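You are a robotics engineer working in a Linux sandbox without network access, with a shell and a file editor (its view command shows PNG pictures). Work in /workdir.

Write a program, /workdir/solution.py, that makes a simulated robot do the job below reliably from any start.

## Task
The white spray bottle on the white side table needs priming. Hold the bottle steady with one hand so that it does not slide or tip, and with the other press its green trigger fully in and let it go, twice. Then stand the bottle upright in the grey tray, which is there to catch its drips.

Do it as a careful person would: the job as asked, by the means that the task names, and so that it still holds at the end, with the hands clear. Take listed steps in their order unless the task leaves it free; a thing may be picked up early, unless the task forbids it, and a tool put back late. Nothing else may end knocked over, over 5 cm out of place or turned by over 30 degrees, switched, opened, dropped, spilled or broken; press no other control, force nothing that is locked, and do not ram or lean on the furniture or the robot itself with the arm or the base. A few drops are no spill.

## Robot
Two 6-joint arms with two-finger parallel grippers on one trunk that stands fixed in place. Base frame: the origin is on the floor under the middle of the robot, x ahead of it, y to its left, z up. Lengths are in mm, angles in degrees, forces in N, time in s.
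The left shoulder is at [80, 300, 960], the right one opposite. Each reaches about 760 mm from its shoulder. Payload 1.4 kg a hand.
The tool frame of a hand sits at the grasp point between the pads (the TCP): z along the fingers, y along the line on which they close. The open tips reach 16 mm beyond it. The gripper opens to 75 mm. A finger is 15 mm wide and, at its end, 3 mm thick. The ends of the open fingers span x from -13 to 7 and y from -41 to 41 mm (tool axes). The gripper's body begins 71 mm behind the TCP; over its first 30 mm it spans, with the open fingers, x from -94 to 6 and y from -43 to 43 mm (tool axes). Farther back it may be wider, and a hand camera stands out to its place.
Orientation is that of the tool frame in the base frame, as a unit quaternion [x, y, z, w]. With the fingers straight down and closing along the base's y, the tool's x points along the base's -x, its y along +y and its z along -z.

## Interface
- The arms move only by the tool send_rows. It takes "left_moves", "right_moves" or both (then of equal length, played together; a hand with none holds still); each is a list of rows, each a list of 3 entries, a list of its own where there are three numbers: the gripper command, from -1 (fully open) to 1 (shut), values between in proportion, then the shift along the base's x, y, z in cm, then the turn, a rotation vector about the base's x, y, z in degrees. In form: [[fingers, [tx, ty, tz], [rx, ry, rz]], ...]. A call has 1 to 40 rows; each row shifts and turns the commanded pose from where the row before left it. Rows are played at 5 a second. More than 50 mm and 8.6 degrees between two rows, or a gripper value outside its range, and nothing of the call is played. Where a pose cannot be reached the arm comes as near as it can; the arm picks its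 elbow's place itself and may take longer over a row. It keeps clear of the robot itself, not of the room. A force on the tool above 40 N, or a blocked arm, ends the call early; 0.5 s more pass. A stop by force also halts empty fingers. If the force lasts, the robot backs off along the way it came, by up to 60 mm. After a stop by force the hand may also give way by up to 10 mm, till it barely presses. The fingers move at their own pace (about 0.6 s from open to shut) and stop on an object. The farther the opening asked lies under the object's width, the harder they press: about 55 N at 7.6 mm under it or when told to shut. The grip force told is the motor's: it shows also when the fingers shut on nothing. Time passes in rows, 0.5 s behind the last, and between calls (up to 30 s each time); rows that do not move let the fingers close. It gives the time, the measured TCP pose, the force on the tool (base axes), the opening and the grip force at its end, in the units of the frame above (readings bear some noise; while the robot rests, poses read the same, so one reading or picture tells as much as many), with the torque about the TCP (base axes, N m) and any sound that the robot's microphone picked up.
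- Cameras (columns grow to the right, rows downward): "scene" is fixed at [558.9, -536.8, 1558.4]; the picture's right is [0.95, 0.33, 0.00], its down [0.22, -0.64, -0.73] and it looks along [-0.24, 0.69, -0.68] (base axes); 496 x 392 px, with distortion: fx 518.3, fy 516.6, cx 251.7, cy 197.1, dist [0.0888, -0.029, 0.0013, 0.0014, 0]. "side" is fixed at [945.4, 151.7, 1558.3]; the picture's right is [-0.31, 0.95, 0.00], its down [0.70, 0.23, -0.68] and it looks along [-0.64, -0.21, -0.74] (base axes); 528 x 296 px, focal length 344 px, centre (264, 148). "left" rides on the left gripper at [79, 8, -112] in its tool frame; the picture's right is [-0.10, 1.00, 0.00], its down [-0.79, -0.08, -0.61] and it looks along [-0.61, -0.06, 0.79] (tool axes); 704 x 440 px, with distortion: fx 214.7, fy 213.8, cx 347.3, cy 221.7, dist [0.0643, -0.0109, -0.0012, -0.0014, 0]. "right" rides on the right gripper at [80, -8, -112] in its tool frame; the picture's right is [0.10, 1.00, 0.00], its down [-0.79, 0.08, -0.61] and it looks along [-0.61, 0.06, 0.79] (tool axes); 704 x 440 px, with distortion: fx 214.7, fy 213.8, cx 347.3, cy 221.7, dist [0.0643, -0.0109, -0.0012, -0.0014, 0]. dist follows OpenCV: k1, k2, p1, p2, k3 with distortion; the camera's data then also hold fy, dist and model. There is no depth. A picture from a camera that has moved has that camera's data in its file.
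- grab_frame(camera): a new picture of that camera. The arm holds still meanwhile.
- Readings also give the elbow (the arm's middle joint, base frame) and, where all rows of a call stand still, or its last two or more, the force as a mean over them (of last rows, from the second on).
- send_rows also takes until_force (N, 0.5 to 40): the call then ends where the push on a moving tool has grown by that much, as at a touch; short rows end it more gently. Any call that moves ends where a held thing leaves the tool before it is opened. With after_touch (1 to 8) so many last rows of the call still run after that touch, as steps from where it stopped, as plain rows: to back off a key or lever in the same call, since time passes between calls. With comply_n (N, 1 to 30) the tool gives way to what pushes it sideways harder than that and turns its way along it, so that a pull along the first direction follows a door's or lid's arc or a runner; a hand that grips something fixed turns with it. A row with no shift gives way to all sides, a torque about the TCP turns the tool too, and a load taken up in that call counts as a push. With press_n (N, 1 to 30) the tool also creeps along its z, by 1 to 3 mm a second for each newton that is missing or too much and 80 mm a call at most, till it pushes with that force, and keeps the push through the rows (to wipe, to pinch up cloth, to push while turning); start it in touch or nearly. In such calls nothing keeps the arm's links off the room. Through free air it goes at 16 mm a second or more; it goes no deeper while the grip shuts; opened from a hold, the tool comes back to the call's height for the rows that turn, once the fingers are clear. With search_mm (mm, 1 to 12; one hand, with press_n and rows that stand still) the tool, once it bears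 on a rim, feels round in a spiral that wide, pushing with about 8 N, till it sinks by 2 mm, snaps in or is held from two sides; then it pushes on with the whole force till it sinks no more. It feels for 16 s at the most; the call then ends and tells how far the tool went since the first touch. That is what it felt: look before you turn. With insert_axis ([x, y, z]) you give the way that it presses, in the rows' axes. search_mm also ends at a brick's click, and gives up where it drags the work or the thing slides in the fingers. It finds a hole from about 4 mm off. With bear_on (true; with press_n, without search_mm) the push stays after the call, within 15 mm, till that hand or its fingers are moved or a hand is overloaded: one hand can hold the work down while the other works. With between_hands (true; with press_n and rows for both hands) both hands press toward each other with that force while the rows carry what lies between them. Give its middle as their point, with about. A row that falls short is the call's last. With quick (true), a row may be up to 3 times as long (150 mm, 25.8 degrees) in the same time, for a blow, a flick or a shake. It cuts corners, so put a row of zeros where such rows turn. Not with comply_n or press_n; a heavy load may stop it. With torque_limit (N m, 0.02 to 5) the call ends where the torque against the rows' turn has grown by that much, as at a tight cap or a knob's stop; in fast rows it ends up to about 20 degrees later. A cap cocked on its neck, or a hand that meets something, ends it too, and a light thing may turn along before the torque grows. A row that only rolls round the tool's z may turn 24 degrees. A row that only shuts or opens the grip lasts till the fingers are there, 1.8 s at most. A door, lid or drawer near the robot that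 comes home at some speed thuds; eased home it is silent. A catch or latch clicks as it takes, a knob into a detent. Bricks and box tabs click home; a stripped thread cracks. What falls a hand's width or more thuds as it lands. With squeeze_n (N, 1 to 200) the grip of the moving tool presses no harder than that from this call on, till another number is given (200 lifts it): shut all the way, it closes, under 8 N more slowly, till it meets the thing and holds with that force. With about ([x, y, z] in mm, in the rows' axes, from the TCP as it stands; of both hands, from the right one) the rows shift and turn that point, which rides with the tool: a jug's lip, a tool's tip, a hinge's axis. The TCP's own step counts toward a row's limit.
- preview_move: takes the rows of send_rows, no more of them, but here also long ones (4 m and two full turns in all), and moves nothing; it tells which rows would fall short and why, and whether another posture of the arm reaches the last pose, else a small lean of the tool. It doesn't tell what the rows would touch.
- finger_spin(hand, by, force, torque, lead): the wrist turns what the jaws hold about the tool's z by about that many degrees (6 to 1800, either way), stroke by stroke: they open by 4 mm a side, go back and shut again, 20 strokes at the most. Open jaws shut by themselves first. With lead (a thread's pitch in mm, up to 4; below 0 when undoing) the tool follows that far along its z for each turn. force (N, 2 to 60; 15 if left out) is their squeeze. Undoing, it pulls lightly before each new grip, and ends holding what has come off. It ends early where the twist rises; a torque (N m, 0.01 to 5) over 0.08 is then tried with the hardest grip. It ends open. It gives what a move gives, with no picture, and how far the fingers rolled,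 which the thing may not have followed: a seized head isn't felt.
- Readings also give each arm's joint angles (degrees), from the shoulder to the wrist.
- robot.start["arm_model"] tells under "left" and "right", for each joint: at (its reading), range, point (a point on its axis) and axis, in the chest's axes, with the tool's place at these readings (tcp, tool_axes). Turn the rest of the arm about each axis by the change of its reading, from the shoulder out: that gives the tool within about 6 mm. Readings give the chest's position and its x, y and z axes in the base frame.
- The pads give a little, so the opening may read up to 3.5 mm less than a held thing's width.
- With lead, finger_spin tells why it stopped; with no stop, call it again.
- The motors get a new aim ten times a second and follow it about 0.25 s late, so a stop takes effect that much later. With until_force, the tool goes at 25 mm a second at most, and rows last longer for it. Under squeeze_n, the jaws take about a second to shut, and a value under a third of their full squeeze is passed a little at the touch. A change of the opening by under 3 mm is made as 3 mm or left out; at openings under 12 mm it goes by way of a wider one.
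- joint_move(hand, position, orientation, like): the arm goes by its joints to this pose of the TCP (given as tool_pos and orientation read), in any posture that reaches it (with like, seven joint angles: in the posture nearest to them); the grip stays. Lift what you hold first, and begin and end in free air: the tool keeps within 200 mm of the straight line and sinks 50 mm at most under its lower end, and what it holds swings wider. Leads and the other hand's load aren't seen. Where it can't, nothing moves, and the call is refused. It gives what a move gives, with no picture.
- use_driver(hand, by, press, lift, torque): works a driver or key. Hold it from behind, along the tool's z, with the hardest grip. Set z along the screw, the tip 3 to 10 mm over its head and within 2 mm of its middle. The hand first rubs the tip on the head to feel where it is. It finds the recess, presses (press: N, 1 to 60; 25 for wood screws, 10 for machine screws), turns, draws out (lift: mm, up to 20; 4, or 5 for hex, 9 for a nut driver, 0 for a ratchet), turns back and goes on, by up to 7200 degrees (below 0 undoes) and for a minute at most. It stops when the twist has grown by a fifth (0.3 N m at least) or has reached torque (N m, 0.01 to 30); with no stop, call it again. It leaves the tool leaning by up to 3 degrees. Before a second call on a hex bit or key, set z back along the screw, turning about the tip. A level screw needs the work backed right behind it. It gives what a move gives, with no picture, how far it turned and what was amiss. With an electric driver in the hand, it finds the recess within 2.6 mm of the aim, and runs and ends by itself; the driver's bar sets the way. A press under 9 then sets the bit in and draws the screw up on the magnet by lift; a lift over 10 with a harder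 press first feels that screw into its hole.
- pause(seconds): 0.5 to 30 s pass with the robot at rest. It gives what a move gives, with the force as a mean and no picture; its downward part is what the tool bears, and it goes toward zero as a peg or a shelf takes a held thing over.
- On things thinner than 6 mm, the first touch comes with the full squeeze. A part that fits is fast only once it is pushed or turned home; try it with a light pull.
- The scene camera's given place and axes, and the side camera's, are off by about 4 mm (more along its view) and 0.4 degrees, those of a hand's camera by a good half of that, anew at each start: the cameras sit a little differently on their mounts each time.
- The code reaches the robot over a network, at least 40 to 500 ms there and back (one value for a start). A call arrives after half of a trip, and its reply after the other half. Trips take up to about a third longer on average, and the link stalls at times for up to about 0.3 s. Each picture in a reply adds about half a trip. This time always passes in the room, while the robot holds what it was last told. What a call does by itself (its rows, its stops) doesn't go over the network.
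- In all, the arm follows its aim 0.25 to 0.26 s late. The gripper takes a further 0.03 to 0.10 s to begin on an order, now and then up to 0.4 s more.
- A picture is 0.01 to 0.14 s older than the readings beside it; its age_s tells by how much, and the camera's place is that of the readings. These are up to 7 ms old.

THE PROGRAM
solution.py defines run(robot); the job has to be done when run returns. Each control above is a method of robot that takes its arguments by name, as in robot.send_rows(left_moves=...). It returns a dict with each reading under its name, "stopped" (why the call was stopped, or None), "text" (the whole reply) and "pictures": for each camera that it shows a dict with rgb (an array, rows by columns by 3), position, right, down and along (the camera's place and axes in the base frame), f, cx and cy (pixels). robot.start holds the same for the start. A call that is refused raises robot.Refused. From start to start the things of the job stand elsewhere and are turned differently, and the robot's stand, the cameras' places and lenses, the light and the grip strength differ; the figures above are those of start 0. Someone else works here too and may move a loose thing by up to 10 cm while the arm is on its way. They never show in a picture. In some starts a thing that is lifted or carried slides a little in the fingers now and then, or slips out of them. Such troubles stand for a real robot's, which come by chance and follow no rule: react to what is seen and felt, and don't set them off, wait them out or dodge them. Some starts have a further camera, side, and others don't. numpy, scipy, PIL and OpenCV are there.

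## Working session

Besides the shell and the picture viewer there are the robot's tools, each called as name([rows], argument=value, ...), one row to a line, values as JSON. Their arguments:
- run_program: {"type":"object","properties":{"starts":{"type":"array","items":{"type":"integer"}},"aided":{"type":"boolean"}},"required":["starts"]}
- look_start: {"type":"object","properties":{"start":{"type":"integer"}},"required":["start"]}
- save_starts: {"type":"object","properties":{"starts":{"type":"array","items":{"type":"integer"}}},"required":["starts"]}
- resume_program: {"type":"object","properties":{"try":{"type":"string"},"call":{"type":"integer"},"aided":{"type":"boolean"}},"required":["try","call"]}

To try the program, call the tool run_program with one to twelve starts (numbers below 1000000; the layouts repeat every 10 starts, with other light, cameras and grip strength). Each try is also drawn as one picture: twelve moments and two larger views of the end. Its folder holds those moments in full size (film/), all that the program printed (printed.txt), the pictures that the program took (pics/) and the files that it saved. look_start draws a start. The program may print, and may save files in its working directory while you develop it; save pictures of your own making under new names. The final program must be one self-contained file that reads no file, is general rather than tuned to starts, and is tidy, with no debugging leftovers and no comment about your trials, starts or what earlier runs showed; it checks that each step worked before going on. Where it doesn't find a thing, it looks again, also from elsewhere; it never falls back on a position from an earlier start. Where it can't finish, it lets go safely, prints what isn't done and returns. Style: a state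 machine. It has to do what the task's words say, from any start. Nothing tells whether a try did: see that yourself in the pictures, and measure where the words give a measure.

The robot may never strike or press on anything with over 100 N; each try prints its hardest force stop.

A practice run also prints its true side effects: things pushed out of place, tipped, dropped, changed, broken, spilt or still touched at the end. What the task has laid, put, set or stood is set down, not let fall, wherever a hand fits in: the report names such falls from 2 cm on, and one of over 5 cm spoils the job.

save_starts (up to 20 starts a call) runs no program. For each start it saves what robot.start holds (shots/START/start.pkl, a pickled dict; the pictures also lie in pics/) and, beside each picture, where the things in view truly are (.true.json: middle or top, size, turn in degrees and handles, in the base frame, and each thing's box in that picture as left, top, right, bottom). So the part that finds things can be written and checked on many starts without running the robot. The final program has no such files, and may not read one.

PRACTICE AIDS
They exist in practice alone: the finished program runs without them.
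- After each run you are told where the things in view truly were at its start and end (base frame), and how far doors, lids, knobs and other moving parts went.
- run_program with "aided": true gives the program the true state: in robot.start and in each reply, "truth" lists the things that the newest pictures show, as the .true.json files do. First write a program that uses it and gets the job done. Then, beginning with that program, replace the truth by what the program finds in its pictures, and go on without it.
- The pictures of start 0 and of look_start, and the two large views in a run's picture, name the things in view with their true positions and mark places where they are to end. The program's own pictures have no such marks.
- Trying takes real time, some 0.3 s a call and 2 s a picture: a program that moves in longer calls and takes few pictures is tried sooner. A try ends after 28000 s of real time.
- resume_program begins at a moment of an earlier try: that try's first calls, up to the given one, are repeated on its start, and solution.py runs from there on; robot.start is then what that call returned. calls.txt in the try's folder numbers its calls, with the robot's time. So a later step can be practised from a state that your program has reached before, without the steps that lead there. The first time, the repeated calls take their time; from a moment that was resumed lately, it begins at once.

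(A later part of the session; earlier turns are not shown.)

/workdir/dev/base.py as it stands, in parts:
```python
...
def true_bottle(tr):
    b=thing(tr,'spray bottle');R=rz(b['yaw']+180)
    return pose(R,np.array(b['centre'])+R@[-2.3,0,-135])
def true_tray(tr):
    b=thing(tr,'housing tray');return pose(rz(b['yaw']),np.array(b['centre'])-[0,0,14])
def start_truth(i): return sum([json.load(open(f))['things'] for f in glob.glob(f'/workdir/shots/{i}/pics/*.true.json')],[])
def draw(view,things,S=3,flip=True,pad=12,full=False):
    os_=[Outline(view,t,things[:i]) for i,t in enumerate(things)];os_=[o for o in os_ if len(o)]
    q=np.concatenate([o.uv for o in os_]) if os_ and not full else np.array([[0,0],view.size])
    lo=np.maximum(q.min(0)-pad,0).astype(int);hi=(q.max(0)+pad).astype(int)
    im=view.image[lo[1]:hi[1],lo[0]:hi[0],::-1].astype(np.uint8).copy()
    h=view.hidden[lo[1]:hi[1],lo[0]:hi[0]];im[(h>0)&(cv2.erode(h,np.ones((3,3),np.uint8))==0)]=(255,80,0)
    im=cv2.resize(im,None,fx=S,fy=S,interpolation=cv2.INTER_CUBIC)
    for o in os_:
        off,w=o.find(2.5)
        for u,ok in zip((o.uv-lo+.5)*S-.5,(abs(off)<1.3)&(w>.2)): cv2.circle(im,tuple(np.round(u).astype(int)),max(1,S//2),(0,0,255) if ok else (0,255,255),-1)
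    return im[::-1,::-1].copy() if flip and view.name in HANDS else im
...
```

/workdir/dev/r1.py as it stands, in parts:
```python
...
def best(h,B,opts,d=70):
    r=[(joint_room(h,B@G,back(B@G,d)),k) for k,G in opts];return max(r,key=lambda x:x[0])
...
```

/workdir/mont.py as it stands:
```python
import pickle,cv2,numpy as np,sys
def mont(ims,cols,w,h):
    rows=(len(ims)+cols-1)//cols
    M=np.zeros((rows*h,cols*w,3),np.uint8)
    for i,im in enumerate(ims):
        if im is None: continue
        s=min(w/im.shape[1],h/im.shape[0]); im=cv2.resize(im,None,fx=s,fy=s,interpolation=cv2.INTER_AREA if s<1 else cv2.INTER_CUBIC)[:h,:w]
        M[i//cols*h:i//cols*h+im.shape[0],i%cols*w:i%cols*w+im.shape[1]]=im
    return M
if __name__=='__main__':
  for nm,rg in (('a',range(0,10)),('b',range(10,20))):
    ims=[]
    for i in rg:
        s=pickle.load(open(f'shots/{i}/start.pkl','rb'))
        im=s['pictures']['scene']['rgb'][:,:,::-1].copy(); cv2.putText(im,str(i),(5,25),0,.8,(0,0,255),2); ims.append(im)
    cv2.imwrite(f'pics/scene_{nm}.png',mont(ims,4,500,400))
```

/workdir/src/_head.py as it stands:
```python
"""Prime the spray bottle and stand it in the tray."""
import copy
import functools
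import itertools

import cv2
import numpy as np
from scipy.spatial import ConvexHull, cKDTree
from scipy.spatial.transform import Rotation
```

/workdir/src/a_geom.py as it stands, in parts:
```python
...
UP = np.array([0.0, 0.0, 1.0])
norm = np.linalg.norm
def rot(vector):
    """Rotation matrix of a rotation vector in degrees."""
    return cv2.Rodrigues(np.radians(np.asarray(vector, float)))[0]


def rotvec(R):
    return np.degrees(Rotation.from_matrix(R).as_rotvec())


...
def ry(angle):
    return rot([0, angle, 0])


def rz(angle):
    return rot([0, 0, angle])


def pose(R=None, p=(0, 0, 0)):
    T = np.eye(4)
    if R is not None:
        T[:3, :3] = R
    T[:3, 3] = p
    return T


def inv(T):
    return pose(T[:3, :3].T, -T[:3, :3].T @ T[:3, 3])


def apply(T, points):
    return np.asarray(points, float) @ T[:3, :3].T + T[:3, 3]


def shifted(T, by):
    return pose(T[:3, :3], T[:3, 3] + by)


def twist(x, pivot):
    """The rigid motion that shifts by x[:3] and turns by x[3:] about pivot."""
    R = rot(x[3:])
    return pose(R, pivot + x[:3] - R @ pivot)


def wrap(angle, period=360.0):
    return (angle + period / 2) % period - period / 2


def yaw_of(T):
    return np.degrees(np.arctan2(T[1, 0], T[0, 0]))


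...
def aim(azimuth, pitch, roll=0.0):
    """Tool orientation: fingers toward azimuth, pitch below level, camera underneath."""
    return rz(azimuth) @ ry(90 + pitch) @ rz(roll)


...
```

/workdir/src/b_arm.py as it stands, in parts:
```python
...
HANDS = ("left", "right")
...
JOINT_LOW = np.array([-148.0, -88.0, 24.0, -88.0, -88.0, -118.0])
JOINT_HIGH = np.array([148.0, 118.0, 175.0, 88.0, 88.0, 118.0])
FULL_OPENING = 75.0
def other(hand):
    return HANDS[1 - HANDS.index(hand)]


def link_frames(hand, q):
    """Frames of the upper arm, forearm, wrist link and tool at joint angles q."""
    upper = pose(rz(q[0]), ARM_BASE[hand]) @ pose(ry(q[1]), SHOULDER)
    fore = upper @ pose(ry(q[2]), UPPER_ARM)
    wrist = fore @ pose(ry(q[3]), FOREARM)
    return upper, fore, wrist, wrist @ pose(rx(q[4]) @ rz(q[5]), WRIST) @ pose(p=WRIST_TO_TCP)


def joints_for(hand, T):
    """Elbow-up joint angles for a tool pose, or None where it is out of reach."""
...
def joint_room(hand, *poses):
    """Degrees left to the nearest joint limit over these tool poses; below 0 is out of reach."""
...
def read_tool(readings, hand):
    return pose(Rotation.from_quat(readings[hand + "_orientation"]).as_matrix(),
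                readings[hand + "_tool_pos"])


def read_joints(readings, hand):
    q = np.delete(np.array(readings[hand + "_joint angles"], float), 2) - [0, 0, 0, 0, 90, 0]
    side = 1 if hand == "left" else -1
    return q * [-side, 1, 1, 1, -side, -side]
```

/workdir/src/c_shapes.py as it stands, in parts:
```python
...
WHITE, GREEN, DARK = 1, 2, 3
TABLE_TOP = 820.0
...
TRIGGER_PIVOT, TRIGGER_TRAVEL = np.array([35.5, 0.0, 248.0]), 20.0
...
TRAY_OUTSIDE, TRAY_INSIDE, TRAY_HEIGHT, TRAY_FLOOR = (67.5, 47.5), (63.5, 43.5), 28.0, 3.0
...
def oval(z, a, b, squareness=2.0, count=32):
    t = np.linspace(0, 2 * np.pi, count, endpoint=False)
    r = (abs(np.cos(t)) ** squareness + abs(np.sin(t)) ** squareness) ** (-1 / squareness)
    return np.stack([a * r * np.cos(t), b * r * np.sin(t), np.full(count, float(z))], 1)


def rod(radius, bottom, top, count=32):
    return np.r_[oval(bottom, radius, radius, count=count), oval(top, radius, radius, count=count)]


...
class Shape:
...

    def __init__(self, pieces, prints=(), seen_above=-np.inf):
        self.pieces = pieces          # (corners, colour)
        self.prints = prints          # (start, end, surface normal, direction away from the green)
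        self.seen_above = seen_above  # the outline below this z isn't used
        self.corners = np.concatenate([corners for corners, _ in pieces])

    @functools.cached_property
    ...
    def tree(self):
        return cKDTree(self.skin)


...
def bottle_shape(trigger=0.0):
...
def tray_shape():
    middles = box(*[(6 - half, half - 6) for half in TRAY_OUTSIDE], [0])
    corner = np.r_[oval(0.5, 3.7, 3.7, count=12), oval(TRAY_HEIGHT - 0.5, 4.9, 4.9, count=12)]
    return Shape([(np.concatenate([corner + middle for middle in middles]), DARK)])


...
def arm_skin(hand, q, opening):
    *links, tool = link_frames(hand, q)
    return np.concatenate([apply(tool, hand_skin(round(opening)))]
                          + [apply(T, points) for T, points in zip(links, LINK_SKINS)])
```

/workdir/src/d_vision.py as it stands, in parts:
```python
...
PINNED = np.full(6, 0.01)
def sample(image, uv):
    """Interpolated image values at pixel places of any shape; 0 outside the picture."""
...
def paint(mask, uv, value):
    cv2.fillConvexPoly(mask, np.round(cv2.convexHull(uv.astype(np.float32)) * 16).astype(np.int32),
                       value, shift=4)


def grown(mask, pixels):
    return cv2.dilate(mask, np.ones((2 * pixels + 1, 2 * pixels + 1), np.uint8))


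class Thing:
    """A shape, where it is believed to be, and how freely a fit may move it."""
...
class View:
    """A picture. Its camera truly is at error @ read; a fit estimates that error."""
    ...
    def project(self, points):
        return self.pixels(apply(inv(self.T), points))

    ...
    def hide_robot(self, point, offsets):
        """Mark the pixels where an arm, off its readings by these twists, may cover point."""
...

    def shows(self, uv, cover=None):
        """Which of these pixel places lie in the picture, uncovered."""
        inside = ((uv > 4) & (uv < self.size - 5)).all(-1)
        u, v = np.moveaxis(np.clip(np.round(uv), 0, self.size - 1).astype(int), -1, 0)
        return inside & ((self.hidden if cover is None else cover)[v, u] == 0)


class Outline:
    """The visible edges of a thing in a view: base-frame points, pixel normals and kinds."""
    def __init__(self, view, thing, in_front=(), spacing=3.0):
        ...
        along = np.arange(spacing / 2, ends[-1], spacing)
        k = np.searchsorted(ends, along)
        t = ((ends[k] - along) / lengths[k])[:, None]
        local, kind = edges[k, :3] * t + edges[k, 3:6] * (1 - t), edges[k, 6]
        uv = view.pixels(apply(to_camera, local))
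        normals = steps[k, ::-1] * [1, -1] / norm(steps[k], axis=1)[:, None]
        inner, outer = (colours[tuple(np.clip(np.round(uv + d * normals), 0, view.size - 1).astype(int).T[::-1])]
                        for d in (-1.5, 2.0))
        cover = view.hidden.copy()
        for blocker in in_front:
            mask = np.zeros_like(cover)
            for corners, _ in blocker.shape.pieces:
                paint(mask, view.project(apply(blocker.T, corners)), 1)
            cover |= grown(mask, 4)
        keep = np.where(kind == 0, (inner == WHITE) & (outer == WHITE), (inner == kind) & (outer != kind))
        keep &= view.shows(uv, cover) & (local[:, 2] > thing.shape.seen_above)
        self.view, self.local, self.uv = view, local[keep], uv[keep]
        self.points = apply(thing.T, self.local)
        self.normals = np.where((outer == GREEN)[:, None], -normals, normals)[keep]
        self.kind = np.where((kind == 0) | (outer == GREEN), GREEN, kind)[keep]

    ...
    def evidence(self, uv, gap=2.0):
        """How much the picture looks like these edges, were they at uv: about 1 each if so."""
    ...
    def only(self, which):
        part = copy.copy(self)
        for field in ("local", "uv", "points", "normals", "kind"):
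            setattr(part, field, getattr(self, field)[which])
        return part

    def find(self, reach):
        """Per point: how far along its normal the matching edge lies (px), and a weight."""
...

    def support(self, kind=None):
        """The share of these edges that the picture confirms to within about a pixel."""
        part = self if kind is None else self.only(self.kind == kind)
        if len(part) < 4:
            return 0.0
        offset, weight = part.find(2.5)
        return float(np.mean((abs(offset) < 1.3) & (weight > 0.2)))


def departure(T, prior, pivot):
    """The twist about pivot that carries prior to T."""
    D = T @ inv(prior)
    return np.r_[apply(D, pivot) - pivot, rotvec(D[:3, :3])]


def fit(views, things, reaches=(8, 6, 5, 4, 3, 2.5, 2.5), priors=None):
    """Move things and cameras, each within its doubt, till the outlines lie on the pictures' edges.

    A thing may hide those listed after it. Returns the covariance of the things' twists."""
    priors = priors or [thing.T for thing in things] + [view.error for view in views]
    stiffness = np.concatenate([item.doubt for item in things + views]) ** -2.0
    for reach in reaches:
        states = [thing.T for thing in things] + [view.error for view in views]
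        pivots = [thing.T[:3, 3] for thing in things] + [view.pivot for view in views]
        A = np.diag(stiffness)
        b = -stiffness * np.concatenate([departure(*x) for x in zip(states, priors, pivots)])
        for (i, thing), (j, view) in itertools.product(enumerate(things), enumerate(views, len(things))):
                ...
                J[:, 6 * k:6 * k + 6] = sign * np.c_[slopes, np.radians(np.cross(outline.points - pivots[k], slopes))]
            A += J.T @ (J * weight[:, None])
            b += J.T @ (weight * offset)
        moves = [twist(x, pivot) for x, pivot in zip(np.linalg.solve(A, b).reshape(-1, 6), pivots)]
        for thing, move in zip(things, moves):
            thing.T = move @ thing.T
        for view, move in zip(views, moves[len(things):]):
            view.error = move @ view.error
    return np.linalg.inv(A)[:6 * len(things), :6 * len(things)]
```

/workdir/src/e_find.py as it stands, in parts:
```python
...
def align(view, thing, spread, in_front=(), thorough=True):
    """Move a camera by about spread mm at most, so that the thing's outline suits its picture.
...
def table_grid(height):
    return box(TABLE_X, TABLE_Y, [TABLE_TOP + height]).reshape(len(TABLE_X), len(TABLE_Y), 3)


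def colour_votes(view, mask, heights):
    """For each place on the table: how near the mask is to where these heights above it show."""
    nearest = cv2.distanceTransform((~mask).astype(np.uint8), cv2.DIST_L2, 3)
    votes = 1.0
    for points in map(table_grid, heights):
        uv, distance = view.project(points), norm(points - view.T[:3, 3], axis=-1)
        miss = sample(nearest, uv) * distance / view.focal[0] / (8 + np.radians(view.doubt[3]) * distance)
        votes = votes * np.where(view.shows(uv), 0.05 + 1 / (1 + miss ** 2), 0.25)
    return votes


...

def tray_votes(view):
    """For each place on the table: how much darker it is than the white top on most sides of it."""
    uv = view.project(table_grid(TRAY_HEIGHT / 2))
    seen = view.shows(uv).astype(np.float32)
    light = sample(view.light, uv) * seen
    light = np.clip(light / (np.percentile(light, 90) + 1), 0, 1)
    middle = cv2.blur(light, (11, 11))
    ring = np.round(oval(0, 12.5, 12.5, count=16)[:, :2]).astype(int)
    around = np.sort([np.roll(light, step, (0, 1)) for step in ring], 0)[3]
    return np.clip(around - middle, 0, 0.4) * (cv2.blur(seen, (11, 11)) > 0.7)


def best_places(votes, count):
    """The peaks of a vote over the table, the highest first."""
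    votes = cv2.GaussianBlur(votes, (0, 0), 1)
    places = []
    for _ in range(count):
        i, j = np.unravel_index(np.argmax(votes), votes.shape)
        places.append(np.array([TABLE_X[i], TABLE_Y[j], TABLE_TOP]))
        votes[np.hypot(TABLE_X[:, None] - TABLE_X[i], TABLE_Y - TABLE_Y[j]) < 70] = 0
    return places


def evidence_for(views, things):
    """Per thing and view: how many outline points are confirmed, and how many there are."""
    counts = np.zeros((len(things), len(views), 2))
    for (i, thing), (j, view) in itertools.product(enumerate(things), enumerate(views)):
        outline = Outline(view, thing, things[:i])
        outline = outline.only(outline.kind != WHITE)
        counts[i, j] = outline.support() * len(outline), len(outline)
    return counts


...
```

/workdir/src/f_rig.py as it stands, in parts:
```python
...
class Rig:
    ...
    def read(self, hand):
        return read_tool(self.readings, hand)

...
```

```bash
cd /workdir && python - <<'E'
s=open('src/e_find.py').read()
a=s.index("def evidence_for")
s=s[:a]+'''def agreement(view, thing, in_front=()):
    """How many points of the outline the picture confirms, and how many there are."""
    outline = Outline(view, thing, in_front)
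    if len(outline) < 4:
        return np.zeros(2)
    offset, weight = outline.find(2.5)
    worth = np.where(outline.kind == WHITE, 0.25, 1.0)
    return np.array([worth @ ((abs(offset) < 1.3) & (weight > 0.2)), worth.sum()])


def merit(counts):
    return counts[0] - 0.4 * counts[1]


def convincing(counts, least=12):
    return counts[0] >= max(least, 0.55 * counts[1])


def lock_on(view, thing, spreads, in_front=()):
    """A copy of the view, its camera moved to where the picture suits the thing best."""
    trials = []
    for spread in spreads:
        trial, pinned = copy.copy(view), Thing(thing.shape, thing.T, PINNED)
        if spread:
            align(trial, pinned, spread, in_front)
        trial.doubt = np.maximum(view.doubt, [spread] * 3 + [spread / 12] * 3)
        fit([trial], [pinned], (6, 4, 3, 2.5), [thing.T, view.error], in_front)
        trial.doubt = view.doubt
        trials.append((agreement(trial, thing, in_front), trial))
    return max(trials, key=lambda trial: merit(trial[0]))


def locate(views, thing, spreads, in_front=()):
    """Correct a thing's pose by the views that show it near there. Returns those and the counts."""
    locks = [(view, *lock_on(view, thing, spreads, in_front)) for view in views]
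    locks = [(view, locked) for view, counts, locked in locks if convincing(counts, 8)]
    kept = [locked for _, locked in locks]
    if kept:
        fit(kept, [thing], (5, 4, 3, 2.5, 2.5), [thing.T] + [view.error for view, _ in locks], in_front)
    return kept, sum((agreement(view, thing, in_front) for view in kept), np.zeros(2))


def search(views, shape, places, yaws, in_front=()):
    """Seek a standing thing near these places. Returns it and the views that show it, or None."""
    results = []
    for place in places:
        scores = np.array([sum(align(copy.copy(view), Thing(shape, pose(rz(yaw), place)), 48, in_front, False)
                               for view in views) for yaw in yaws])
        peaks = np.flatnonzero((scores >= np.roll(scores, 1)) & (scores >= np.roll(scores, -1)))
        for k in sorted(peaks, key=lambda k: -scores[k])[:2 if shape is tray_shape() else 3]:
            thing = Thing(shape, pose(rz(yaws[k]), place))
            if locate(views, thing, [48], in_front)[0]:
                kept, counts = locate(views, thing, [0, 32], in_front)
                counts[1] = sum(agreement(view, thing, in_front)[1] for view in views)
                results.append((merit(counts), counts, thing, kept))
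        if any(len(kept) > 1 and counts[0] > 0.65 * counts[1] for _, counts, _, kept in results):
            break
    _, counts, thing, kept = max(results, key=lambda result: result[0], default=(0, np.zeros(2), None, []))
    return (thing, kept) if counts[0] > max(35, 0.45 * counts[1]) else None


def find_bottle(views):
    places = best_places(sum(map(bottle_votes, views)), 4)
    return search(views, bottle_shape(), places, np.arange(0, 360, 20))


def find_tray(views, in_front=()):
    places = best_places(sum(map(tray_votes, views)), 4)
    return search(views, tray_shape(), places, np.arange(0, 180, 12), in_front)


def find_stamp(views):
    votes = sum(map(stamp_votes, views))
    return best_places(votes, 1)[0] if votes.max() > 0.45 * len(views) else None


def trigger_angle(view, bottle):
    """How far the picture shows the trigger pressed, or None where it doesn't show it well."""
    angles = np.arange(0, TRIGGER_TRAVEL + 1, 2.0)
    scores = []
    for angle in angles:
        outline = Outline(view, Thing(bottle_shape(angle), bottle.T), spacing=1.5)
        trigger = outline.only((outline.local[:, 0] > 20) & (abs(outline.local[:, 2] - 215) < 20))
        scores.append(trigger.evidence(trigger.uv[None], 1.5).sum() / max(len(trigger), 25) if len(trigger) else 0)
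    return angles[np.argmax(scores)] if max(scores) > 0.3 else None
'''
open('src/e_find.py','w').write(s)
s=open('src/d_vision.py').read()
s=s.replace("def fit(views, things, reaches=(8, 6, 5, 4, 3, 2.5, 2.5), priors=None):","def fit(views, things, reaches, priors=None, in_front=()):")
s=s.replace("outline = Outline(view, thing, things[:i])","outline = Outline(view, thing, [*in_front, *things[:i]])")
s=s.replace("A thing may hide those listed after it. Returns the covariance of the things' twists.","A thing may hide those listed after it.")
s=s.replace("    return np.linalg.inv(A)[:6 * len(things), :6 * len(things)]\n","")
a=s.index("    def support(");b=s.index("def departure")
s=s[:a].rstrip()+"\n\n\n"+s[b:]
open('src/d_vision.py','w').write(s)
E
cat > dev/f1.py <<'E'
exec(open('/workdir/dev/base.py').read())
for run in sorted(os.listdir('runs')):
    if not run.startswith('004'): continue
    L=pickle.load(open(f'/workdir/runs/{run}/log.pkl','rb'));tr=start_truth(int(run.split('start')[1]))
    B=true_bottle(tr);Tr=true_tray(tr);S=np.array(thing(tr,'rubber stamp')['centre'])
    allv=[View(e['cam'],e['pic'],e['r']) for e in L if e['tag']=='survey']
    for v in allv: v.hide_robot(np.array([500,0,950.]),Z)
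    for names in(('scene','side','left','right'),('left','right')):
        views=[v for v in allv if v.name in names];t=time.time()
        b=find_bottle(views);tt=find_tray(views,[b[0]] if b else [])
        print(run,len(views),b and (departure(b[0].T,B,B[:3,3])[[0,1,5]],[tuple(agreement(v,b[0]).astype(int).tolist()) for v in b[1]]),
          tt and ((tt[0].T-Tr)[:2,3],round(wrap(yaw_of(tt[0].T)-yaw_of(Tr),180)),len(tt[1])),find_stamp(views) is not None,round(time.time()-t,1))
E
python dev/f1.py
```

```text
004_start0 4 (array([-3.1,  0.2,  0.4]), [(112, 139), (65, 87), (102, 113), (54, 73)]) (array([-1.9,  0.4]), 0, 4) True 7.5
004_start0 2 (array([ 0.8, -3.1, -0.5]), [(63, 85), (104, 113)]) (array([10.6, -2.2]), -2, 2) True 4.8
004_start1 4 (array([ 3.2, -1.7,  0.5]), [(90, 107), (118, 138), (105, 114), (47, 52)]) (array([ 5.6, -4.3]), 0, 3) True 7.0
004_start1 2 (array([-0.2, -2.5, -0.2]), [(119, 142), (106, 115)]) (array([-4.8, -6.9]), 2, 1) True 6.9
004_start15 4 (array([ 1.2, -0.3,  0.5]), [(49, 52), (83, 108), (89, 99), (40, 44)]) (array([ 3.5, -1. ]), 0, 4) True 7.7
004_start15 2 (array([2.9, 0.3, 0.8]), [(84, 106), (90, 99)]) (array([7. , 1.9]), 0, 2) True 5.1
004_start18 4 (array([ 3.8, -3.4,  0.4]), [(75, 91), (120, 156), (101, 113), (64, 83)]) (array([-0.3, -7.1]), 0, 3) True 7.4
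004_start18 2 (array([11.6, 10. ,  1.9]), [(117, 152), (104, 113)]) (array([-168.2,  -69.3]), -85, 1) True 7.0
004_start19 4 (array([ 3. ,  2.4, -0.3]), [(65, 82), (89, 114), (92, 110)]) (array([1.2, 2.3]), 0, 4) True 7.3
004_start19 2 (array([ 1.7,  1.8, -0.6]), [(89, 112), (95, 111)]) (array([ 2. , -5.8]), -1, 2) True 4.6
004_start3 4 (array([-0.5, -0. , -0.1]), [(43, 62), (55, 94), (101, 117), (35, 41)]) (array([-1. , -1.8]), -1, 4) True 8.0
004_start3 2 (array([ 3.7, -3.5, -0.9]), [(54, 96), (101, 119)]) (array([  7.2, -13. ]), -2, 2) True 3.9
004_start4 4 (array([ 2.5, -0.7, -0.9]), [(66, 73), (123, 156), (88, 97), (57, 80)]) (array([ 4.1, -3.1]), 0, 4) True 8.7
004_start4 2 (array([ 0.6, -2. , -1.2]), [(122, 155), (89, 96)]) (array([ 4.2, -0.6]), 0, 2) True 3.9
004_start6 4 (array([-1.1,  0.3,  0.7]), [(35, 42), (93, 116), (100, 110), (66, 86)]) (array([0.3, 1.1]), 0, 4) True 8.4
004_start6 2 (array([-0. , -2.5,  1.2]), [(91, 114), (99, 108)]) (array([0.5, 4.5]), 1, 2) True 4.4
004_start7 4 (array([ 2.1,  0. , -0.1]), [(76, 85), (114, 132), (118, 134), (85, 90)]) (array([-1.2, -1.9]), 0, 3) True 7.5
004_start7 2 (array([ 3.6, -1.7, -0.9]), [(112, 130), (120, 133)]) (array([-170.9,   93.3]), -68, 1) True 5.7
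```

```bash
cd /workdir && python - <<'E'
import re
s=open('src/e_find.py').read()
s=s.replace(", in_front=()","").replace(", in_front","")
s=s.replace("    return (thing, kept) if counts[0] > max(35, 0.45 * counts[1]) else None","    return (thing, kept) if counts[0] > max(35, (0.45 if len(kept) > 1 else 0.72) * counts[1]) else None")
open('src/e_find.py','w').write(s)
s=open('src/d_vision.py').read()
s=s.replace(", in_front=()","").replace("outline = Outline(view, thing, [*in_front, *things[:i]])","outline = Outline(view.behind(*things[:i]), thing)")
a=s.index("        cover = view.hidden.copy()");b=s.index("        keep = np.where(kind == 0")
s=s[:a]+s[b:]
s=s.replace("view.shows(uv, cover)","view.shows(uv)").replace("def shows(self, uv, cover=None)","def shows(self, uv)").replace("((self.hidden if cover is None else cover)[v, u] == 0)","(self.hidden[v, u] == 0)")
s=s.replace("    def shows(",'''    def behind(self, *things):
        """A copy of this view in which these things hide what lies behind them."""
        view = copy.copy(self)
        for thing in things:
            mask = np.zeros_like(self.hidden)
            for corners, _ in thing.shape.pieces:
                paint(mask, self.project(apply(thing.T, corners)), 1)
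            view.hidden = view.hidden | grown(mask, 4)
        return view

    def shows(''')
open('src/d_vision.py','w').write(s)
s=open('dev/base.py').read()
s=s.replace("Outline(view,t,things[:i])","Outline(view.behind(*things[:i]),t)")
open('dev/base.py','w').write(s)
s=open('dev/f1.py').read()
s=s.replace("tt=find_tray(views,[b[0]] if b else [])","k={v.name:v for v in b[1]};tt=find_tray([k.get(v.name,v).behind(b[0]) for v in views])")
open('dev/f1.py','w').write(s)
E
python dev/f1.py | cut -d'(' -f1,2,7- | cut -c1-200
```

```text
004_start0 4 (array(54, 73)]) (array([-2.7, -0.9]), 0, 4) True 7.2
004_start0 2 (array([ 4.1, -3.5]), -2, 2) True 4.5
004_start1 4 (array(47, 52)]) (array([ 4.3, -3.4]), -1, 3) True 6.1
004_start1 2 (array([-2. , -6.3]), -1, 1) True 4.3
004_start15 4 (array(40, 44)]) (array([ 3.3, -1.7]), 0, 4) True 7.3
004_start15 2 (array([7.2, 1.1]), 1, 2) True 4.0
004_start18 4 (array(64, 83)]) (array([ 3. , -4.4]), 0, 4) True 7.0
004_start18 2 (array([12.7, 13.7]), 1, 2) True 4.0
004_start19 4 (array(array([0.5, 2.1]), 1, 4) True 7.3
004_start19 2 (array([ 1.7, -6.2]), 0, 2) True 3.8
004_start3 4 (array(35, 41)]) (array([-0.3, -1.8]), 0, 4) True 6.3
004_start3 2 (array([  5.9, -11.8]), -1, 2) True 3.5
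004_start4 4 (array(57, 80)]) (array([ 3.7, -2. ]), 1, 4) True 8.3
004_start4 2 (array([ 1.3, -2.3]), 0, 2) True 4.1
004_start6 4 (array(66, 86)]) (array([-0.4,  0.9]), 0, 4) True 7.9
004_start6 2 (array([-1.3,  3.7]), 0, 2) True 3.7
004_start7 4 (array(85, 90)]) (array([-168.8,   86.4]), -70, 3) True 8.8
004_start7 2 (array([ 492.9, -449. ]), -67, 2) True 4.1
```

```bash
cd /workdir && cat > /tmp/t.py <<'E'
exec(open('/workdir/dev/base.py').read())
run='004_start7'
L=pickle.load(open(f'/workdir/runs/{run}/log.pkl','rb'));tr=start_truth(7);Tr=true_tray(tr)
views=[View(e['cam'],e['pic'],e['r']) for e in L if e['tag']=='survey']
for v in views: v.hide_robot(np.array([500,0,950.]),Z)
b=find_bottle(views);k={v.name:v for v in b[1]};views=[k.get(v.name,v).behind(b[0]) for v in views]
V=list(map(tray_votes,views));print(Tr[:2,3],best_places(sum(V),4))
t=find_tray(views);print([(v.name,agreement(v,t[0]),departure(v.error,np.eye(4),v.pivot)) for v in t[1]])
ims=[cv2.applyColorMap(np.clip(x*600,0,255).astype(np.uint8),cv2.COLORMAP_INFERNO) for x in V]+[draw(v,[t[0]]) for v in t[1]]
cv2.imwrite('pics/a.png',mont(ims,4,330,230))
E
python /tmp/t.py
```

```text
[440.  47.] [array([246.,  56., 820.]), array([262., 216., 820.]), array([438.,  40., 820.]), array([590., 184., 820.])]
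[('scene', array([42., 79.]), array([ 4. ,  2.4,  5.9,  0.2, -0.6, -0.1])), ('right', array([56., 68.]), array([ 4.5,  2.2, -3.5, -1.6,  2.7, -0.7])), ('side', array([33., 64.]), array([-4.1, -3.2,  0.2, -0.2,  0.4, -0. ]))]
```

View /workdir/pics/a.png

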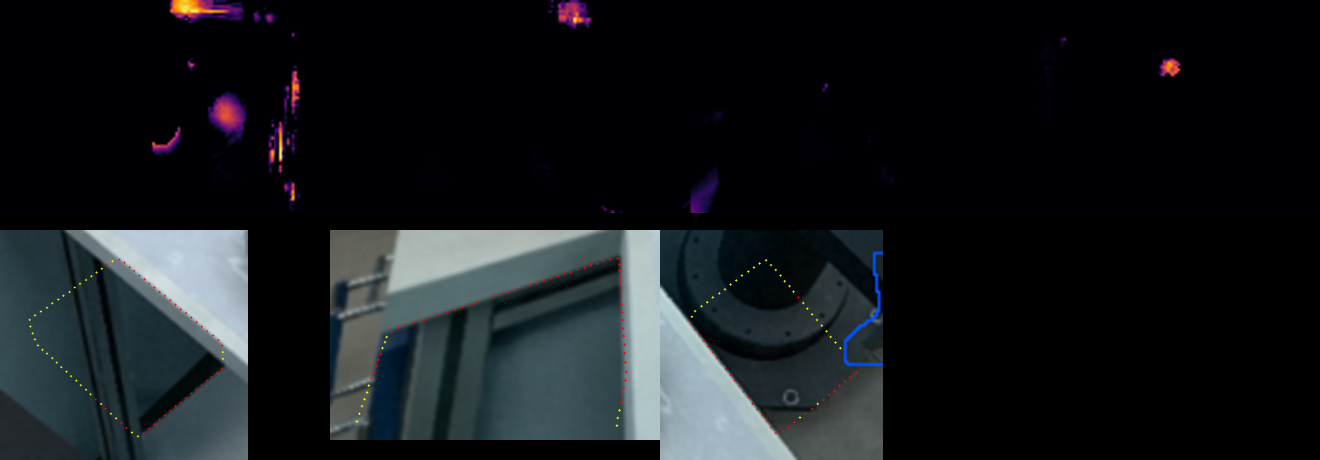

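```bash
cd /workdir && python - <<'E'
s=open('src/e_find.py').read()
a=s.index("def tray_votes");b=s.index("def best_places")
s=s[:a]+'''def tray_votes(view):
    """For each place on the table: how much darker it is than the white top on most sides of it."""
    uv = view.project(table_grid(TRAY_HEIGHT / 2))
    seen = view.shows(uv).astype(np.float32)
    light = sample(view.light, uv) * seen
    light = np.clip(light / (np.percentile(light, 90) + 1), 0, 1)
    share = cv2.blur(seen, (11, 11))
    middle = cv2.blur(light, (11, 11)) / np.maximum(share, 0.1)
    padded = np.pad(np.where(seen, light, 0.7), 13)
    ring = np.round(oval(0, 12.5, 12.5, count=16)[:, :2]).astype(int)
    around = np.sort([np.roll(padded, step, (0, 1))[13:-13, 13:-13] for step in ring], 0)[3]
    return np.clip(around - middle, 0, 0.3) * share ** 2


'''+s[b:]
a=s.index("def merit(");b=s.index("def lock_on")
s=s[:a]+'''def merit(counts, shape):
    return counts[0] - 0.75 * shape.share * counts[1]


def convincing(counts, shape):
    return counts[0] >= max(10, shape.share * counts[1])


'''+s[b:]
s=s.replace("merit(trial[0]))","merit(trial[0], thing.shape))").replace("convincing(counts, 8)","convincing(counts, thing.shape)")
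a=s.index("    results = []\n    for place in places");b=s.index("def find_bottle")
s=s[:a]+'''    best, found = 0.0, None
    for place in places:
        scores = np.array([sum(align(copy.copy(view), Thing(shape, pose(rz(yaw), place)), 48, False)
                               for view in views) for yaw in yaws])
        peaks = np.flatnonzero((scores >= np.roll(scores, 1)) & (scores >= np.roll(scores, -1)))
        for k in sorted(peaks, key=lambda k: -scores[k])[:3]:
            thing = Thing(shape, pose(rz(yaws[k]), place))
            if not locate(views, thing, [48]):
                continue
            kept = locate(views, thing, [0, 32])
            unconfirmed = [view for view in views if view.name not in names(kept)]
            counts = sum(agreement(view, thing) for view in kept + unconfirmed)
            if kept and counts[0] > 35 and merit(counts, shape) > best:
                best, found = merit(counts, shape), (thing, kept)
        if found and len(found[1]) > len(views) / 2 and best > 50:
            break
    return found


'''+s[b:]
s=s.replace('''Returns those and the counts."""''','''Returns those views."""''').replace("    return kept, sum((agreement(view, thing) for view in kept), np.zeros(2))","    return kept")
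s=s.replace("def lock_on(",'''def names(views):
    return [view.name for view in views]


def lock_on(''')
open('src/e_find.py','w').write(s)
s=open('src/c_shapes.py').read()
s=s.replace("def __init__(self, pieces, prints=(), seen_above=-np.inf):","def __init__(self, pieces, prints=(), seen_above=-np.inf, share=0.55):")
s=s.replace("        self.corners = np.concatenate([corners for corners, _ in pieces])\n","        self.share = share            # of the outline that a picture has to confirm\n")
s=s.replace("for middle in middles]), DARK)])","for middle in middles]), DARK)], share=0.72)")
open('src/c_shapes.py','w').write(s)
s=open('dev/f1.py').read()
s=s.replace(",[tuple(agreement(v,b[0]).astype(int).tolist()) for v in b[1]])",",len(b[1]))").replace("('left','right')):","('left','right'),('scene','right')):").replace("for names in","for use in").replace("v.name in names","v.name in use")
open('dev/f1.py','w').write(s)
E
python dev/f1.py | sed 's/array//g'
```

```text
004_start0 4 (([-3.1,  0.2,  0.4]), 4) (([-2.7, -0.9]), 0, 4) True 6.5
004_start0 2 (([ 0.8, -3.1, -0.5]), 2) (([ 4.1, -3.5]), -2, 2) True 5.0
004_start0 2 (([-3.7,  0.2,  0.7]), 2) (([-7.5, -0.8]), 1, 2) True 5.1
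004_start1 4 (([ 3.2, -1.7,  0.5]), 4) (([ 4.3, -3.5]), -1, 3) True 4.9
004_start1 2 (([-0.2, -2.5, -0.2]), 2) (([-2. , -6.3]), -1, 1) True 3.9
004_start1 2 (([ 3.1, -2.9,  0.7]), 2) (([ 4.5, -5.2]), -1, 2) True 6.0
004_start15 4 (([ 1.2, -0.3,  0.5]), 4) (([ 3.2, -1.6]), 0, 4) True 7.1
004_start15 2 (([2.9, 0.3, 0.8]), 2) (([7.3, 0.9]), 1, 2) True 3.0
004_start15 2 (([ 3.4, -0.3,  0.5]), 2) (([ 7.3, -0.5]), 0, 2) True 4.6
004_start18 4 (([ 3.8, -3.4,  0.4]), 4) (([ 3. , -4.4]), 0, 4) True 6.5
004_start18 2 (([11.6, 10. ,  1.9]), 2) (([12.7, 13.7]), 1, 2) True 3.1
004_start18 2 (([ 6.7, -3.1,  0.7]), 2) (([ 5.9, -7. ]), 0, 2) True 2.8
004_start19 4 (([ 3. ,  2.4, -0.3]), 3) (([0.5, 1.9]), 1, 4) True 6.4
004_start19 2 (([ 1.7,  1.8, -0.6]), 2) (([ 1.7, -6.2]), 0, 2) True 4.6
004_start19 2 (([ 4.1,  3.7, -0.2]), 2) (([2.7, 3.8]), 1, 2) True 3.3
004_start3 4 (([-0.5, -0. , -0.1]), 4) (([-0.3, -1.8]), 0, 4) True 6.5
004_start3 2 (([ 3.7, -3.5, -0.9]), 2) (([  5.8, -12.1]), -1, 2) True 5.2
004_start3 2 (([-0.5, -4.4, -0.1]), 2) (([-1.1, -6.7]), -1, 2) True 7.3
004_start4 4 (([ 2.5, -0.7, -0.9]), 4) (([ 3.7, -2. ]), 1, 4) True 5.6
004_start4 2 (([ 0.6, -2. , -1.2]), 2) (([ 1.6, -2.1]), 0, 2) True 5.0
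004_start4 2 (([ 4. , -5.8, -1.8]), 2) (([ 5.8, -2.2]), 1, 2) True 5.2
004_start6 4 (([-1.1,  0.3,  0.7]), 4) (([-0.4,  1. ]), 0, 4) True 6.2
004_start6 2 (([-0. , -2.5,  1.2]), 2) (([-1.4,  3.7]), 0, 2) True 3.9
004_start6 2 (([-7.5, -2.3,  2.4]), 2) (([-7.3,  4.8]), 0, 2) True 4.6
004_start7 4 (([ 2.1,  0. , -0.1]), 4) (([ 2.3, -2.2]), 0, 4) True 6.2
004_start7 2 (([ 3.6, -1.7, -0.9]), 2) None True 4.1
004_start7 2 (([-2.6,  0.3,  0.4]), 2) (([-2.9,  1.7]), 0, 2) True 7.1
```

```bash
cd /workdir && cat > src/f_rig.py <<'E'
# ---------------------------------------------------------------- moving

JOINT_STIFFNESS = np.array([80.0, 80.0, 80.0, 10.0, 10.0, 10.0])  # N m / rad
BOTTLE_WEIGHT = 7.3
BOTTLE_MASS_CENTRE = np.array([0.0, 0.0, 85.0])


class Setback(Exception):
    """A step didn't work."""


def between(A, B, mm, degrees=None):
    """Poses on the straight way from A to B, both included, at most so far apart."""
    shift, turn = B[:3, 3] - A[:3, 3], rotvec(B[:3, :3] @ A[:3, :3].T)
    count = int(max(norm(shift) / mm, norm(turn) / (degrees or min(7.0, mm / 3)))) + 1
    return [pose(rot(turn * t) @ A[:3, :3], A[:3, 3] + shift * t) for t in np.linspace(0, 1, count + 1)]


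def refined(poses, mm, degrees=None):
    return poses[:1] + [T for A, B in zip(poses, poses[1:]) for T in between(A, B, mm, degrees)[1:]]


def apart(A, B):
    """The distance and the angle between two poses."""
    return norm(A[:3, 3] - B[:3, 3]), norm(rotvec(A[:3, :3] @ B[:3, :3].T))


def backed(T, by):
    return T @ pose(p=(0, 0, -by))


def sag(hand, q, centre):
    """Degrees by which each joint gives way to a newton of weight at centre (tool frame)."""
    heights = np.array([apply(link_frames(hand, q + 0.1 * nudge)[3], centre)[2]
                        for nudge in np.r_[np.zeros((1, 6)), np.eye(6)]])
    levers = (heights[1:] - heights[0]) / np.radians(0.1) / 1000
    return -np.degrees(levers / JOINT_STIFFNESS)


def command_for(hand, T, weight, centre):
    """The pose to command so that the soft arm, bearing this weight, comes to rest at T."""
    q = joints_for(hand, T)
    return T if q is None or not weight else link_frames(hand, q - weight * sag(hand, q, centre))[3]


class Rig:
    """The robot, with what is known of where its hands truly are and of what they bear."""

    def __init__(self, robot):
        self.robot, self.readings = robot, robot.start
        self.fixed_cameras = [name for name in robot.start["pictures"] if name not in HANDS]
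        self.opening = dict.fromkeys(HANDS, FULL_OPENING)
        self.offset = {hand: np.zeros(6) for hand in HANDS}  # twist about the TCP, from read to true
        self.load = dict.fromkeys(HANDS, 0.0)
        self.load_centre = np.zeros(3)

    def read(self, hand):
        return read_tool(self.readings, hand)

    def tool(self, hand):
        T = self.read(hand)
        return twist(self.offset[hand], T[:3, 3]) @ T

    def to_read(self, hand, T):
        """What the readings will say when the tool truly is at T."""
        return twist(-self.offset[hand], T[:3, 3]) @ T

    def width(self, hand):
        return self.readings[hand + "_grip_width"]

    def squeeze(self, hand):
        return self.readings[hand + "_finger_force"]

    def skin(self, hand):
        return arm_skin(hand, read_joints(self.readings, hand), self.width(hand)) + self.offset[hand][:3]

    def play(self, hand, path, load=None, rest=0, **options):
        """Lead a hand along poses that begin where it is, going over to a new load on the way."""
        loads = np.linspace(self.load[hand], self.load[hand] if load is None else load, len(path))
        aims = refined([command_for(hand, self.to_read(hand, T), weight, self.load_centre)
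                        for T, weight in zip(path, loads)], 45, 8)
        grip = float(np.clip(1 - 2 * self.opening[hand] / FULL_OPENING, -1, 1))
        rows = [[grip, ((B[:3, 3] - A[:3, 3]) / 10).tolist(), rotvec(B[:3, :3] @ A[:3, :3].T).tolist()]
                for A, B in zip(aims, aims[1:])] + [[grip, [0, 0, 0], [0, 0, 0]]] * rest
        self.load[hand] = loads[-1]
        for i in range(0, len(rows), 40):
            self.readings = self.robot.send_rows(**{hand + "_moves": rows[i:i + 40]}, **options)
            if self.readings["stopped"]:
                raise Setback(f"the {hand} arm stopped: {self.readings['stopped']}")

    def line(self, hand, T, mm=15.0, **options):
        self.play(hand, between(self.tool(hand), T, mm), **options)

    def settle(self, hand, T, within=2.0, mm=8.0, tries=3):
        """Go straight to T, and make up for what the soft arm falls short by."""
        for _ in range(tries):
            distance, angle = apart(self.tool(hand), T)
            if distance < within and angle < within:
                break
            self.line(hand, T, mm)

    def grip(self, hand, opening, rest=2, **options):
        self.opening[hand] = opening
        self.play(hand, [self.tool(hand)], rest=rest, **options)

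    def look(self, cameras, point):
        views = []
        for name in cameras:
            view = View(name, self.robot.grab_frame(camera=name)["pictures"][name], self.readings)
            if name in HANDS:
                view.error = twist(self.offset[name], view.pivot)
            view.hide_robot(point, self.offset)
            views.append(view)
        return views

    def learn(self, views):
        """Take from fitted views how far the hands are off their readings."""
        for view in views:
            if view.name in HANDS:
                self.offset[view.name] = departure(view.error, np.eye(4), view.pivot)
E
cat > src/g_plan.py <<'E'
# ---------------------------------------------------------------- planning

LOOKOUTS = [{"left": pose(aim(-40, 42), (340, 230, 1160)), "right": pose(aim(35, 36), (330, -290, 1150))},
            {"left": pose(aim(-55, 58), (350, 320, 1210)), "right": pose(aim(55, 55), (350, -330, 1210))},
            {"left": pose(aim(-20, 55), (330, 170, 1230)), "right": pose(aim(15, 55), (330, -170, 1230))}]
CARRY_HEIGHT = 42.0
STAMP_SKIN = skin([rod(50, 0, 85, 12)], 12.0)


class Grasp:
    """A tool pose in the bottle's frame. Its ease is what error in place it puts up with (mm)."""

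    def __init__(self, azimuth, pitch, target, short, opening, ease):
        self.T = pose(aim(azimuth, pitch), np.array(target, float) - short * rz(azimuth)[:, 0])
        self.opening, self.ease = opening, ease


def side_grasps(x, opening):
    """Fingers from either side, one before the neck and one behind it, under the head."""
    return [Grasp(side * azimuth, pitch, (x, 0, 196), 0.4 * pitch - 2 + abs(azimuth - 95) * x / 300, opening,
                  5.4 + 0.18 * min(azimuth - 90, 12) - 0.12 * pitch)
            for side in (1, -1) for azimuth in (80, 90, 100, 110) for pitch in (0, 7, 14, 20)]


BODY_HOLDS = [Grasp(azimuth, pitch, (0, 0, 117 - 2 * pitch), 22, FULL_OPENING, pitch / 4)
              for azimuth in (0, 180) for pitch in (15, 20, 25, 30)]
TRIGGER_PINCHES = side_grasps(14.5, FULL_OPENING)
NECK_GRASPS = (side_grasps(0, 50.0)
               + [Grasp(0, pitch, (0, 0, 200), 2, 66.0, 9) for pitch in (0, 10, 20, 30)]
               + [Grasp(180, pitch, (0, 0, 204), 5 + 0.6 * pitch, 66.0, 7 - 0.3 * pitch) for pitch in (0, 8)])


def standoff(hand, T):
    """A pose from which to look before going in to T, and the joints' room on that way."""
    low = T[2, 3] < TABLE_TOP + 150
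    options = [shifted(backed(T, back), (up + 25 * low) * UP) for back, up in ((135, 20), (110, 50), (85, 85))]
    rooms = [joint_room(hand, option) for option in options]
    k = np.argmax(np.minimum(rooms, 10))
    return options[k], min(rooms[k] + 4, joint_room(hand, T, backed(T, 75)))


def worth(grasp, room):
    """How good a way of taking the bottle is; above 0 where it can be done."""
    return min(grasp.ease, 7, (room - 6) / 2.5) + 0.1 * grasp.ease + min(room, 30) / 30 if room > 6 else 0.0


class Obstacles:
    """The table top and the surfaces of what an arm has to keep clear of."""

    def __init__(self, *skins):
        self.tree = cKDTree(np.concatenate(skins))

    def clearance(self, points):
        return min(self.tree.query(points, distance_upper_bound=60)[0].min(), points[:, 2].min() - TABLE_TOP, 60)

    def of_arm(self, hand, T, opening):
        q = joints_for(hand, T)
        return -1.0 if q is None else self.clearance(arm_skin(hand, q, opening))


def joint_line(hand, q0, q1, mm):
    """Joint angles on the straight way between two postures, the hand about so far apart."""
    count = int(np.abs(q1 - q0) @ np.radians([450, 450, 400, 250, 200, 120]) / mm) + 1
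    return list(np.linspace(q0, q1, count + 1))


def route(hand, start, goal, opening, obstacles):
    """Tool poses on a free way between two poses, or None."""
    def clearance(q):
        return obstacles.clearance(arm_skin(hand, q, opening))

    def free(qa, qb):
        line = joint_line(hand, qa, qb, 45)
        return all(clearance(line[k]) >= margin for k in rng.permutation(len(line)))

    q0, q1, rng = joints_for(hand, start), joints_for(hand, goal), np.random.default_rng(0)
    if q0 is None or q1 is None:
        return None
    margin = min(40, clearance(q0) - 3, clearance(q1) - 3)
    detours = rng.normal(0, [12, 20, 20, 20, 20, 15], (150, 6))
    for detour in [np.zeros(6)] + sorted(detours, key=norm):
        via = np.clip((q0 + q1) / 2 + detour, JOINT_LOW + 5, JOINT_HIGH - 5)
        if clearance(via) >= margin and free(q0, via) and free(via, q1):
            return [link_frames(hand, q)[3]
                    for q in joint_line(hand, q0, via, 40) + joint_line(hand, via, q1, 40)[1:]]
    return None


def priming_ways(B, to_read):
    """(worth, holder, hold, pinch) for a bottle standing at B, the best first."""
    def rated(hand, grasps):
        worths = [worth(grasp, standoff(hand, to_read(hand, B @ grasp.T))[1]) for grasp in grasps]
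        return [(value, grasp) for value, grasp in zip(worths, grasps) if value > 0]

    ways = [(min(a, b) + 0.2 * (a + b), holder, hold, pinch) for holder in HANDS
            for (a, hold), (b, pinch) in itertools.product(rated(holder, BODY_HOLDS),
                                                           rated(other(holder), TRIGGER_PINCHES))]
    return sorted(ways, key=lambda way: -way[0])


CARRIERS = list(itertools.product(HANDS, NECK_GRASPS))


def carrying_worth(hand, grasp, B):
    """How well this hand can lift the bottle from B or set it down there."""
    T = B @ grasp.T
    if joint_room(hand, T) < 6:
        return 0.0
    centre = apply(inv(grasp.T), BOTTLE_MASS_CENTRE)
    laden = command_for(hand, shifted(T, CARRY_HEIGHT * UP), BOTTLE_WEIGHT, centre)
    return worth(grasp, min(standoff(hand, T)[1], joint_room(hand, laden) + 2))


def carrying_worths(poses):
    return np.array([[carrying_worth(hand, grasp, B) for hand, grasp in CARRIERS] for B in poses])


def tray_poses(tray):
    """Ways to stand the bottle in the tray, and what each loses for being askew."""
    turns = [(half + askew, abs(askew) / 10) for half in (0, 180) for askew in (0, 8, -8, 16, -16)]
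    return [tray @ pose(rz(turn), TRAY_FLOOR * UP) for turn, _ in turns], np.array([loss for _, loss in turns])


def first_moves(B, stops, goals, losses):
    """(carrier, grasp, where to set down) for getting from B to a goal, the best first.

    Where no grasp does for the whole way, it leads over one or two of the stops."""
    here, there = carrying_worths([B]), carrying_worths(goals) - losses[:, None]
    places, values = list(goals), np.minimum(here, there)
    if values.max() < 3:
        at_stops = carrying_worths(stops)
        onward = np.minimum(at_stops, there.max(0)).max(1)
        hops = np.minimum(at_stops[:, None], at_stops).max(2)
        onward = np.maximum(onward, 0.4 * np.minimum(hops, onward).max(1))
        effort = np.array([1 / (1 + apart(B, stop)[0] / 1000 + apart(B, stop)[1] / 600) for stop in stops])
        places += stops
        values = np.r_[values, 0.45 * np.minimum(np.minimum(here, at_stops), onward[:, None]) * effort[:, None]]
    order = np.argsort(-values, axis=None)[:60]
    return [(*CARRIERS[k], places[i]) for i, k in zip(*np.unravel_index(order, values.shape)) if values[i, k] > 0]


def vantage(hand, point, obstacles, in_the_way):
    """Poses from which a hand's camera sees well what stands at point, the best first."""
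    target, options = point + 100 * UP, []
    for azimuth, pitch, distance in itertools.product(range(-90, 91, 15), (38, 50, 62), (330, 400, 480)):
        eye = target - distance * aim(azimuth, pitch - 11)[:, 2]
        T = pose(aim(azimuth, pitch), eye) @ pose(p=(-80, 0, 112))
        if joint_room(hand, T) > 8:
            sight = np.concatenate([np.linspace(eye, point + height * UP, 12) for height in (20, 120)])
            unblocked = in_the_way.query(sight)[0].min()
            options.append((min(unblocked, 70) - distance / 8 - abs(pitch - 48) / 2, T))
    options.sort(key=lambda option: -option[0])
    return (T for _, T in options if obstacles.of_arm(hand, T, FULL_OPENING) > 50)
E
cat > dev/p1.py <<'E'
exec(open('/workdir/dev/base.py').read())
def desc(g): return f'az{yaw_of(g.T@pose(ry(-90))):.0f} p{np.degrees(np.arcsin(-g.T[2,2])):.0f}'
print(len(arm_skin('left',np.zeros(6),75)))
for i in range(10):
    B=true_bottle(start_truth(i));Tr=true_tray(start_truth(i));t=time.time()
    w=priming_ways(B,lambda h,T:T);v,H,hold,pinch=w[0]
    a=arm_skin(H,joints_for(H,B@hold.T),56);P=other(H)
    cl=min(Obstacles(a).of_arm(P,backed(B@pinch.T,d),75) for d in(0,20,40))
    stops=[pose(rz(y),B[:3,3]) for y in range(0,360,15)]
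    m=first_moves(B,stops,*tray_poses(Tr));h,g,D=m[0]
    print(i,round(v,1),H,desc(hold),desc(pinch),round(cl),'| carry',h,desc(g),D[:3,3],round(wrap(yaw_of(D)-yaw_of(Tr),180)),round(carrying_worth(h,g,B),1),round(carrying_worth(h,g,D),1),round(time.time()-t,1))
E
python dev/p1.py
```

```text
4132
0 8.2 right az0 p30 az-110 p-0 14 | carry left az-110 p-0 [575. 103. 823.] -8 8.8 8.8 2.1
1 7.0 right az0 p30 az-80 p-0 3 | carry right az0 p20 [436. 220. 823.] -16 6.0 8.9 2.0
2 10.0 right az0 p30 az-90 p-0 9 | carry right az0 p-0 [692.  35. 823.] 0 8.8 8.9 1.1
3 12.3 right az180 p30 az110 p-0 1 | carry left az110 p-0 [479.4   1.9 820. ] 31 8.8 8.6 5.1
4 8.8 left az0 p30 az100 p20 12 | carry left az0 p20 [585.  37. 823.] 0 8.9 8.9 2.4
5 12.3 right az180 p30 az110 p-0 1 | carry left az110 p-0 [601. -83. 823.] 0 8.8 8.8 1.7
6 10.6 right az180 p30 az110 p-0 1 | carry left az110 p-0 [671. 127. 823.] 0 8.8 8.7 1.3
7 6.6 right az0 p30 az-90 p14 13 | carry left az0 p30 [440.  47. 823.] 0 8.9 8.9 1.9
8 9.0 left az0 p30 az100 p20 12 | carry right az100 p14 [627. -29. 823.] 16 5.5 7.1 2.0
9 12.3 right az180 p30 az110 p-0 1 | carry right az180 p-0 [702. -47. 823.] 0 8.6 8.7 1.0
```

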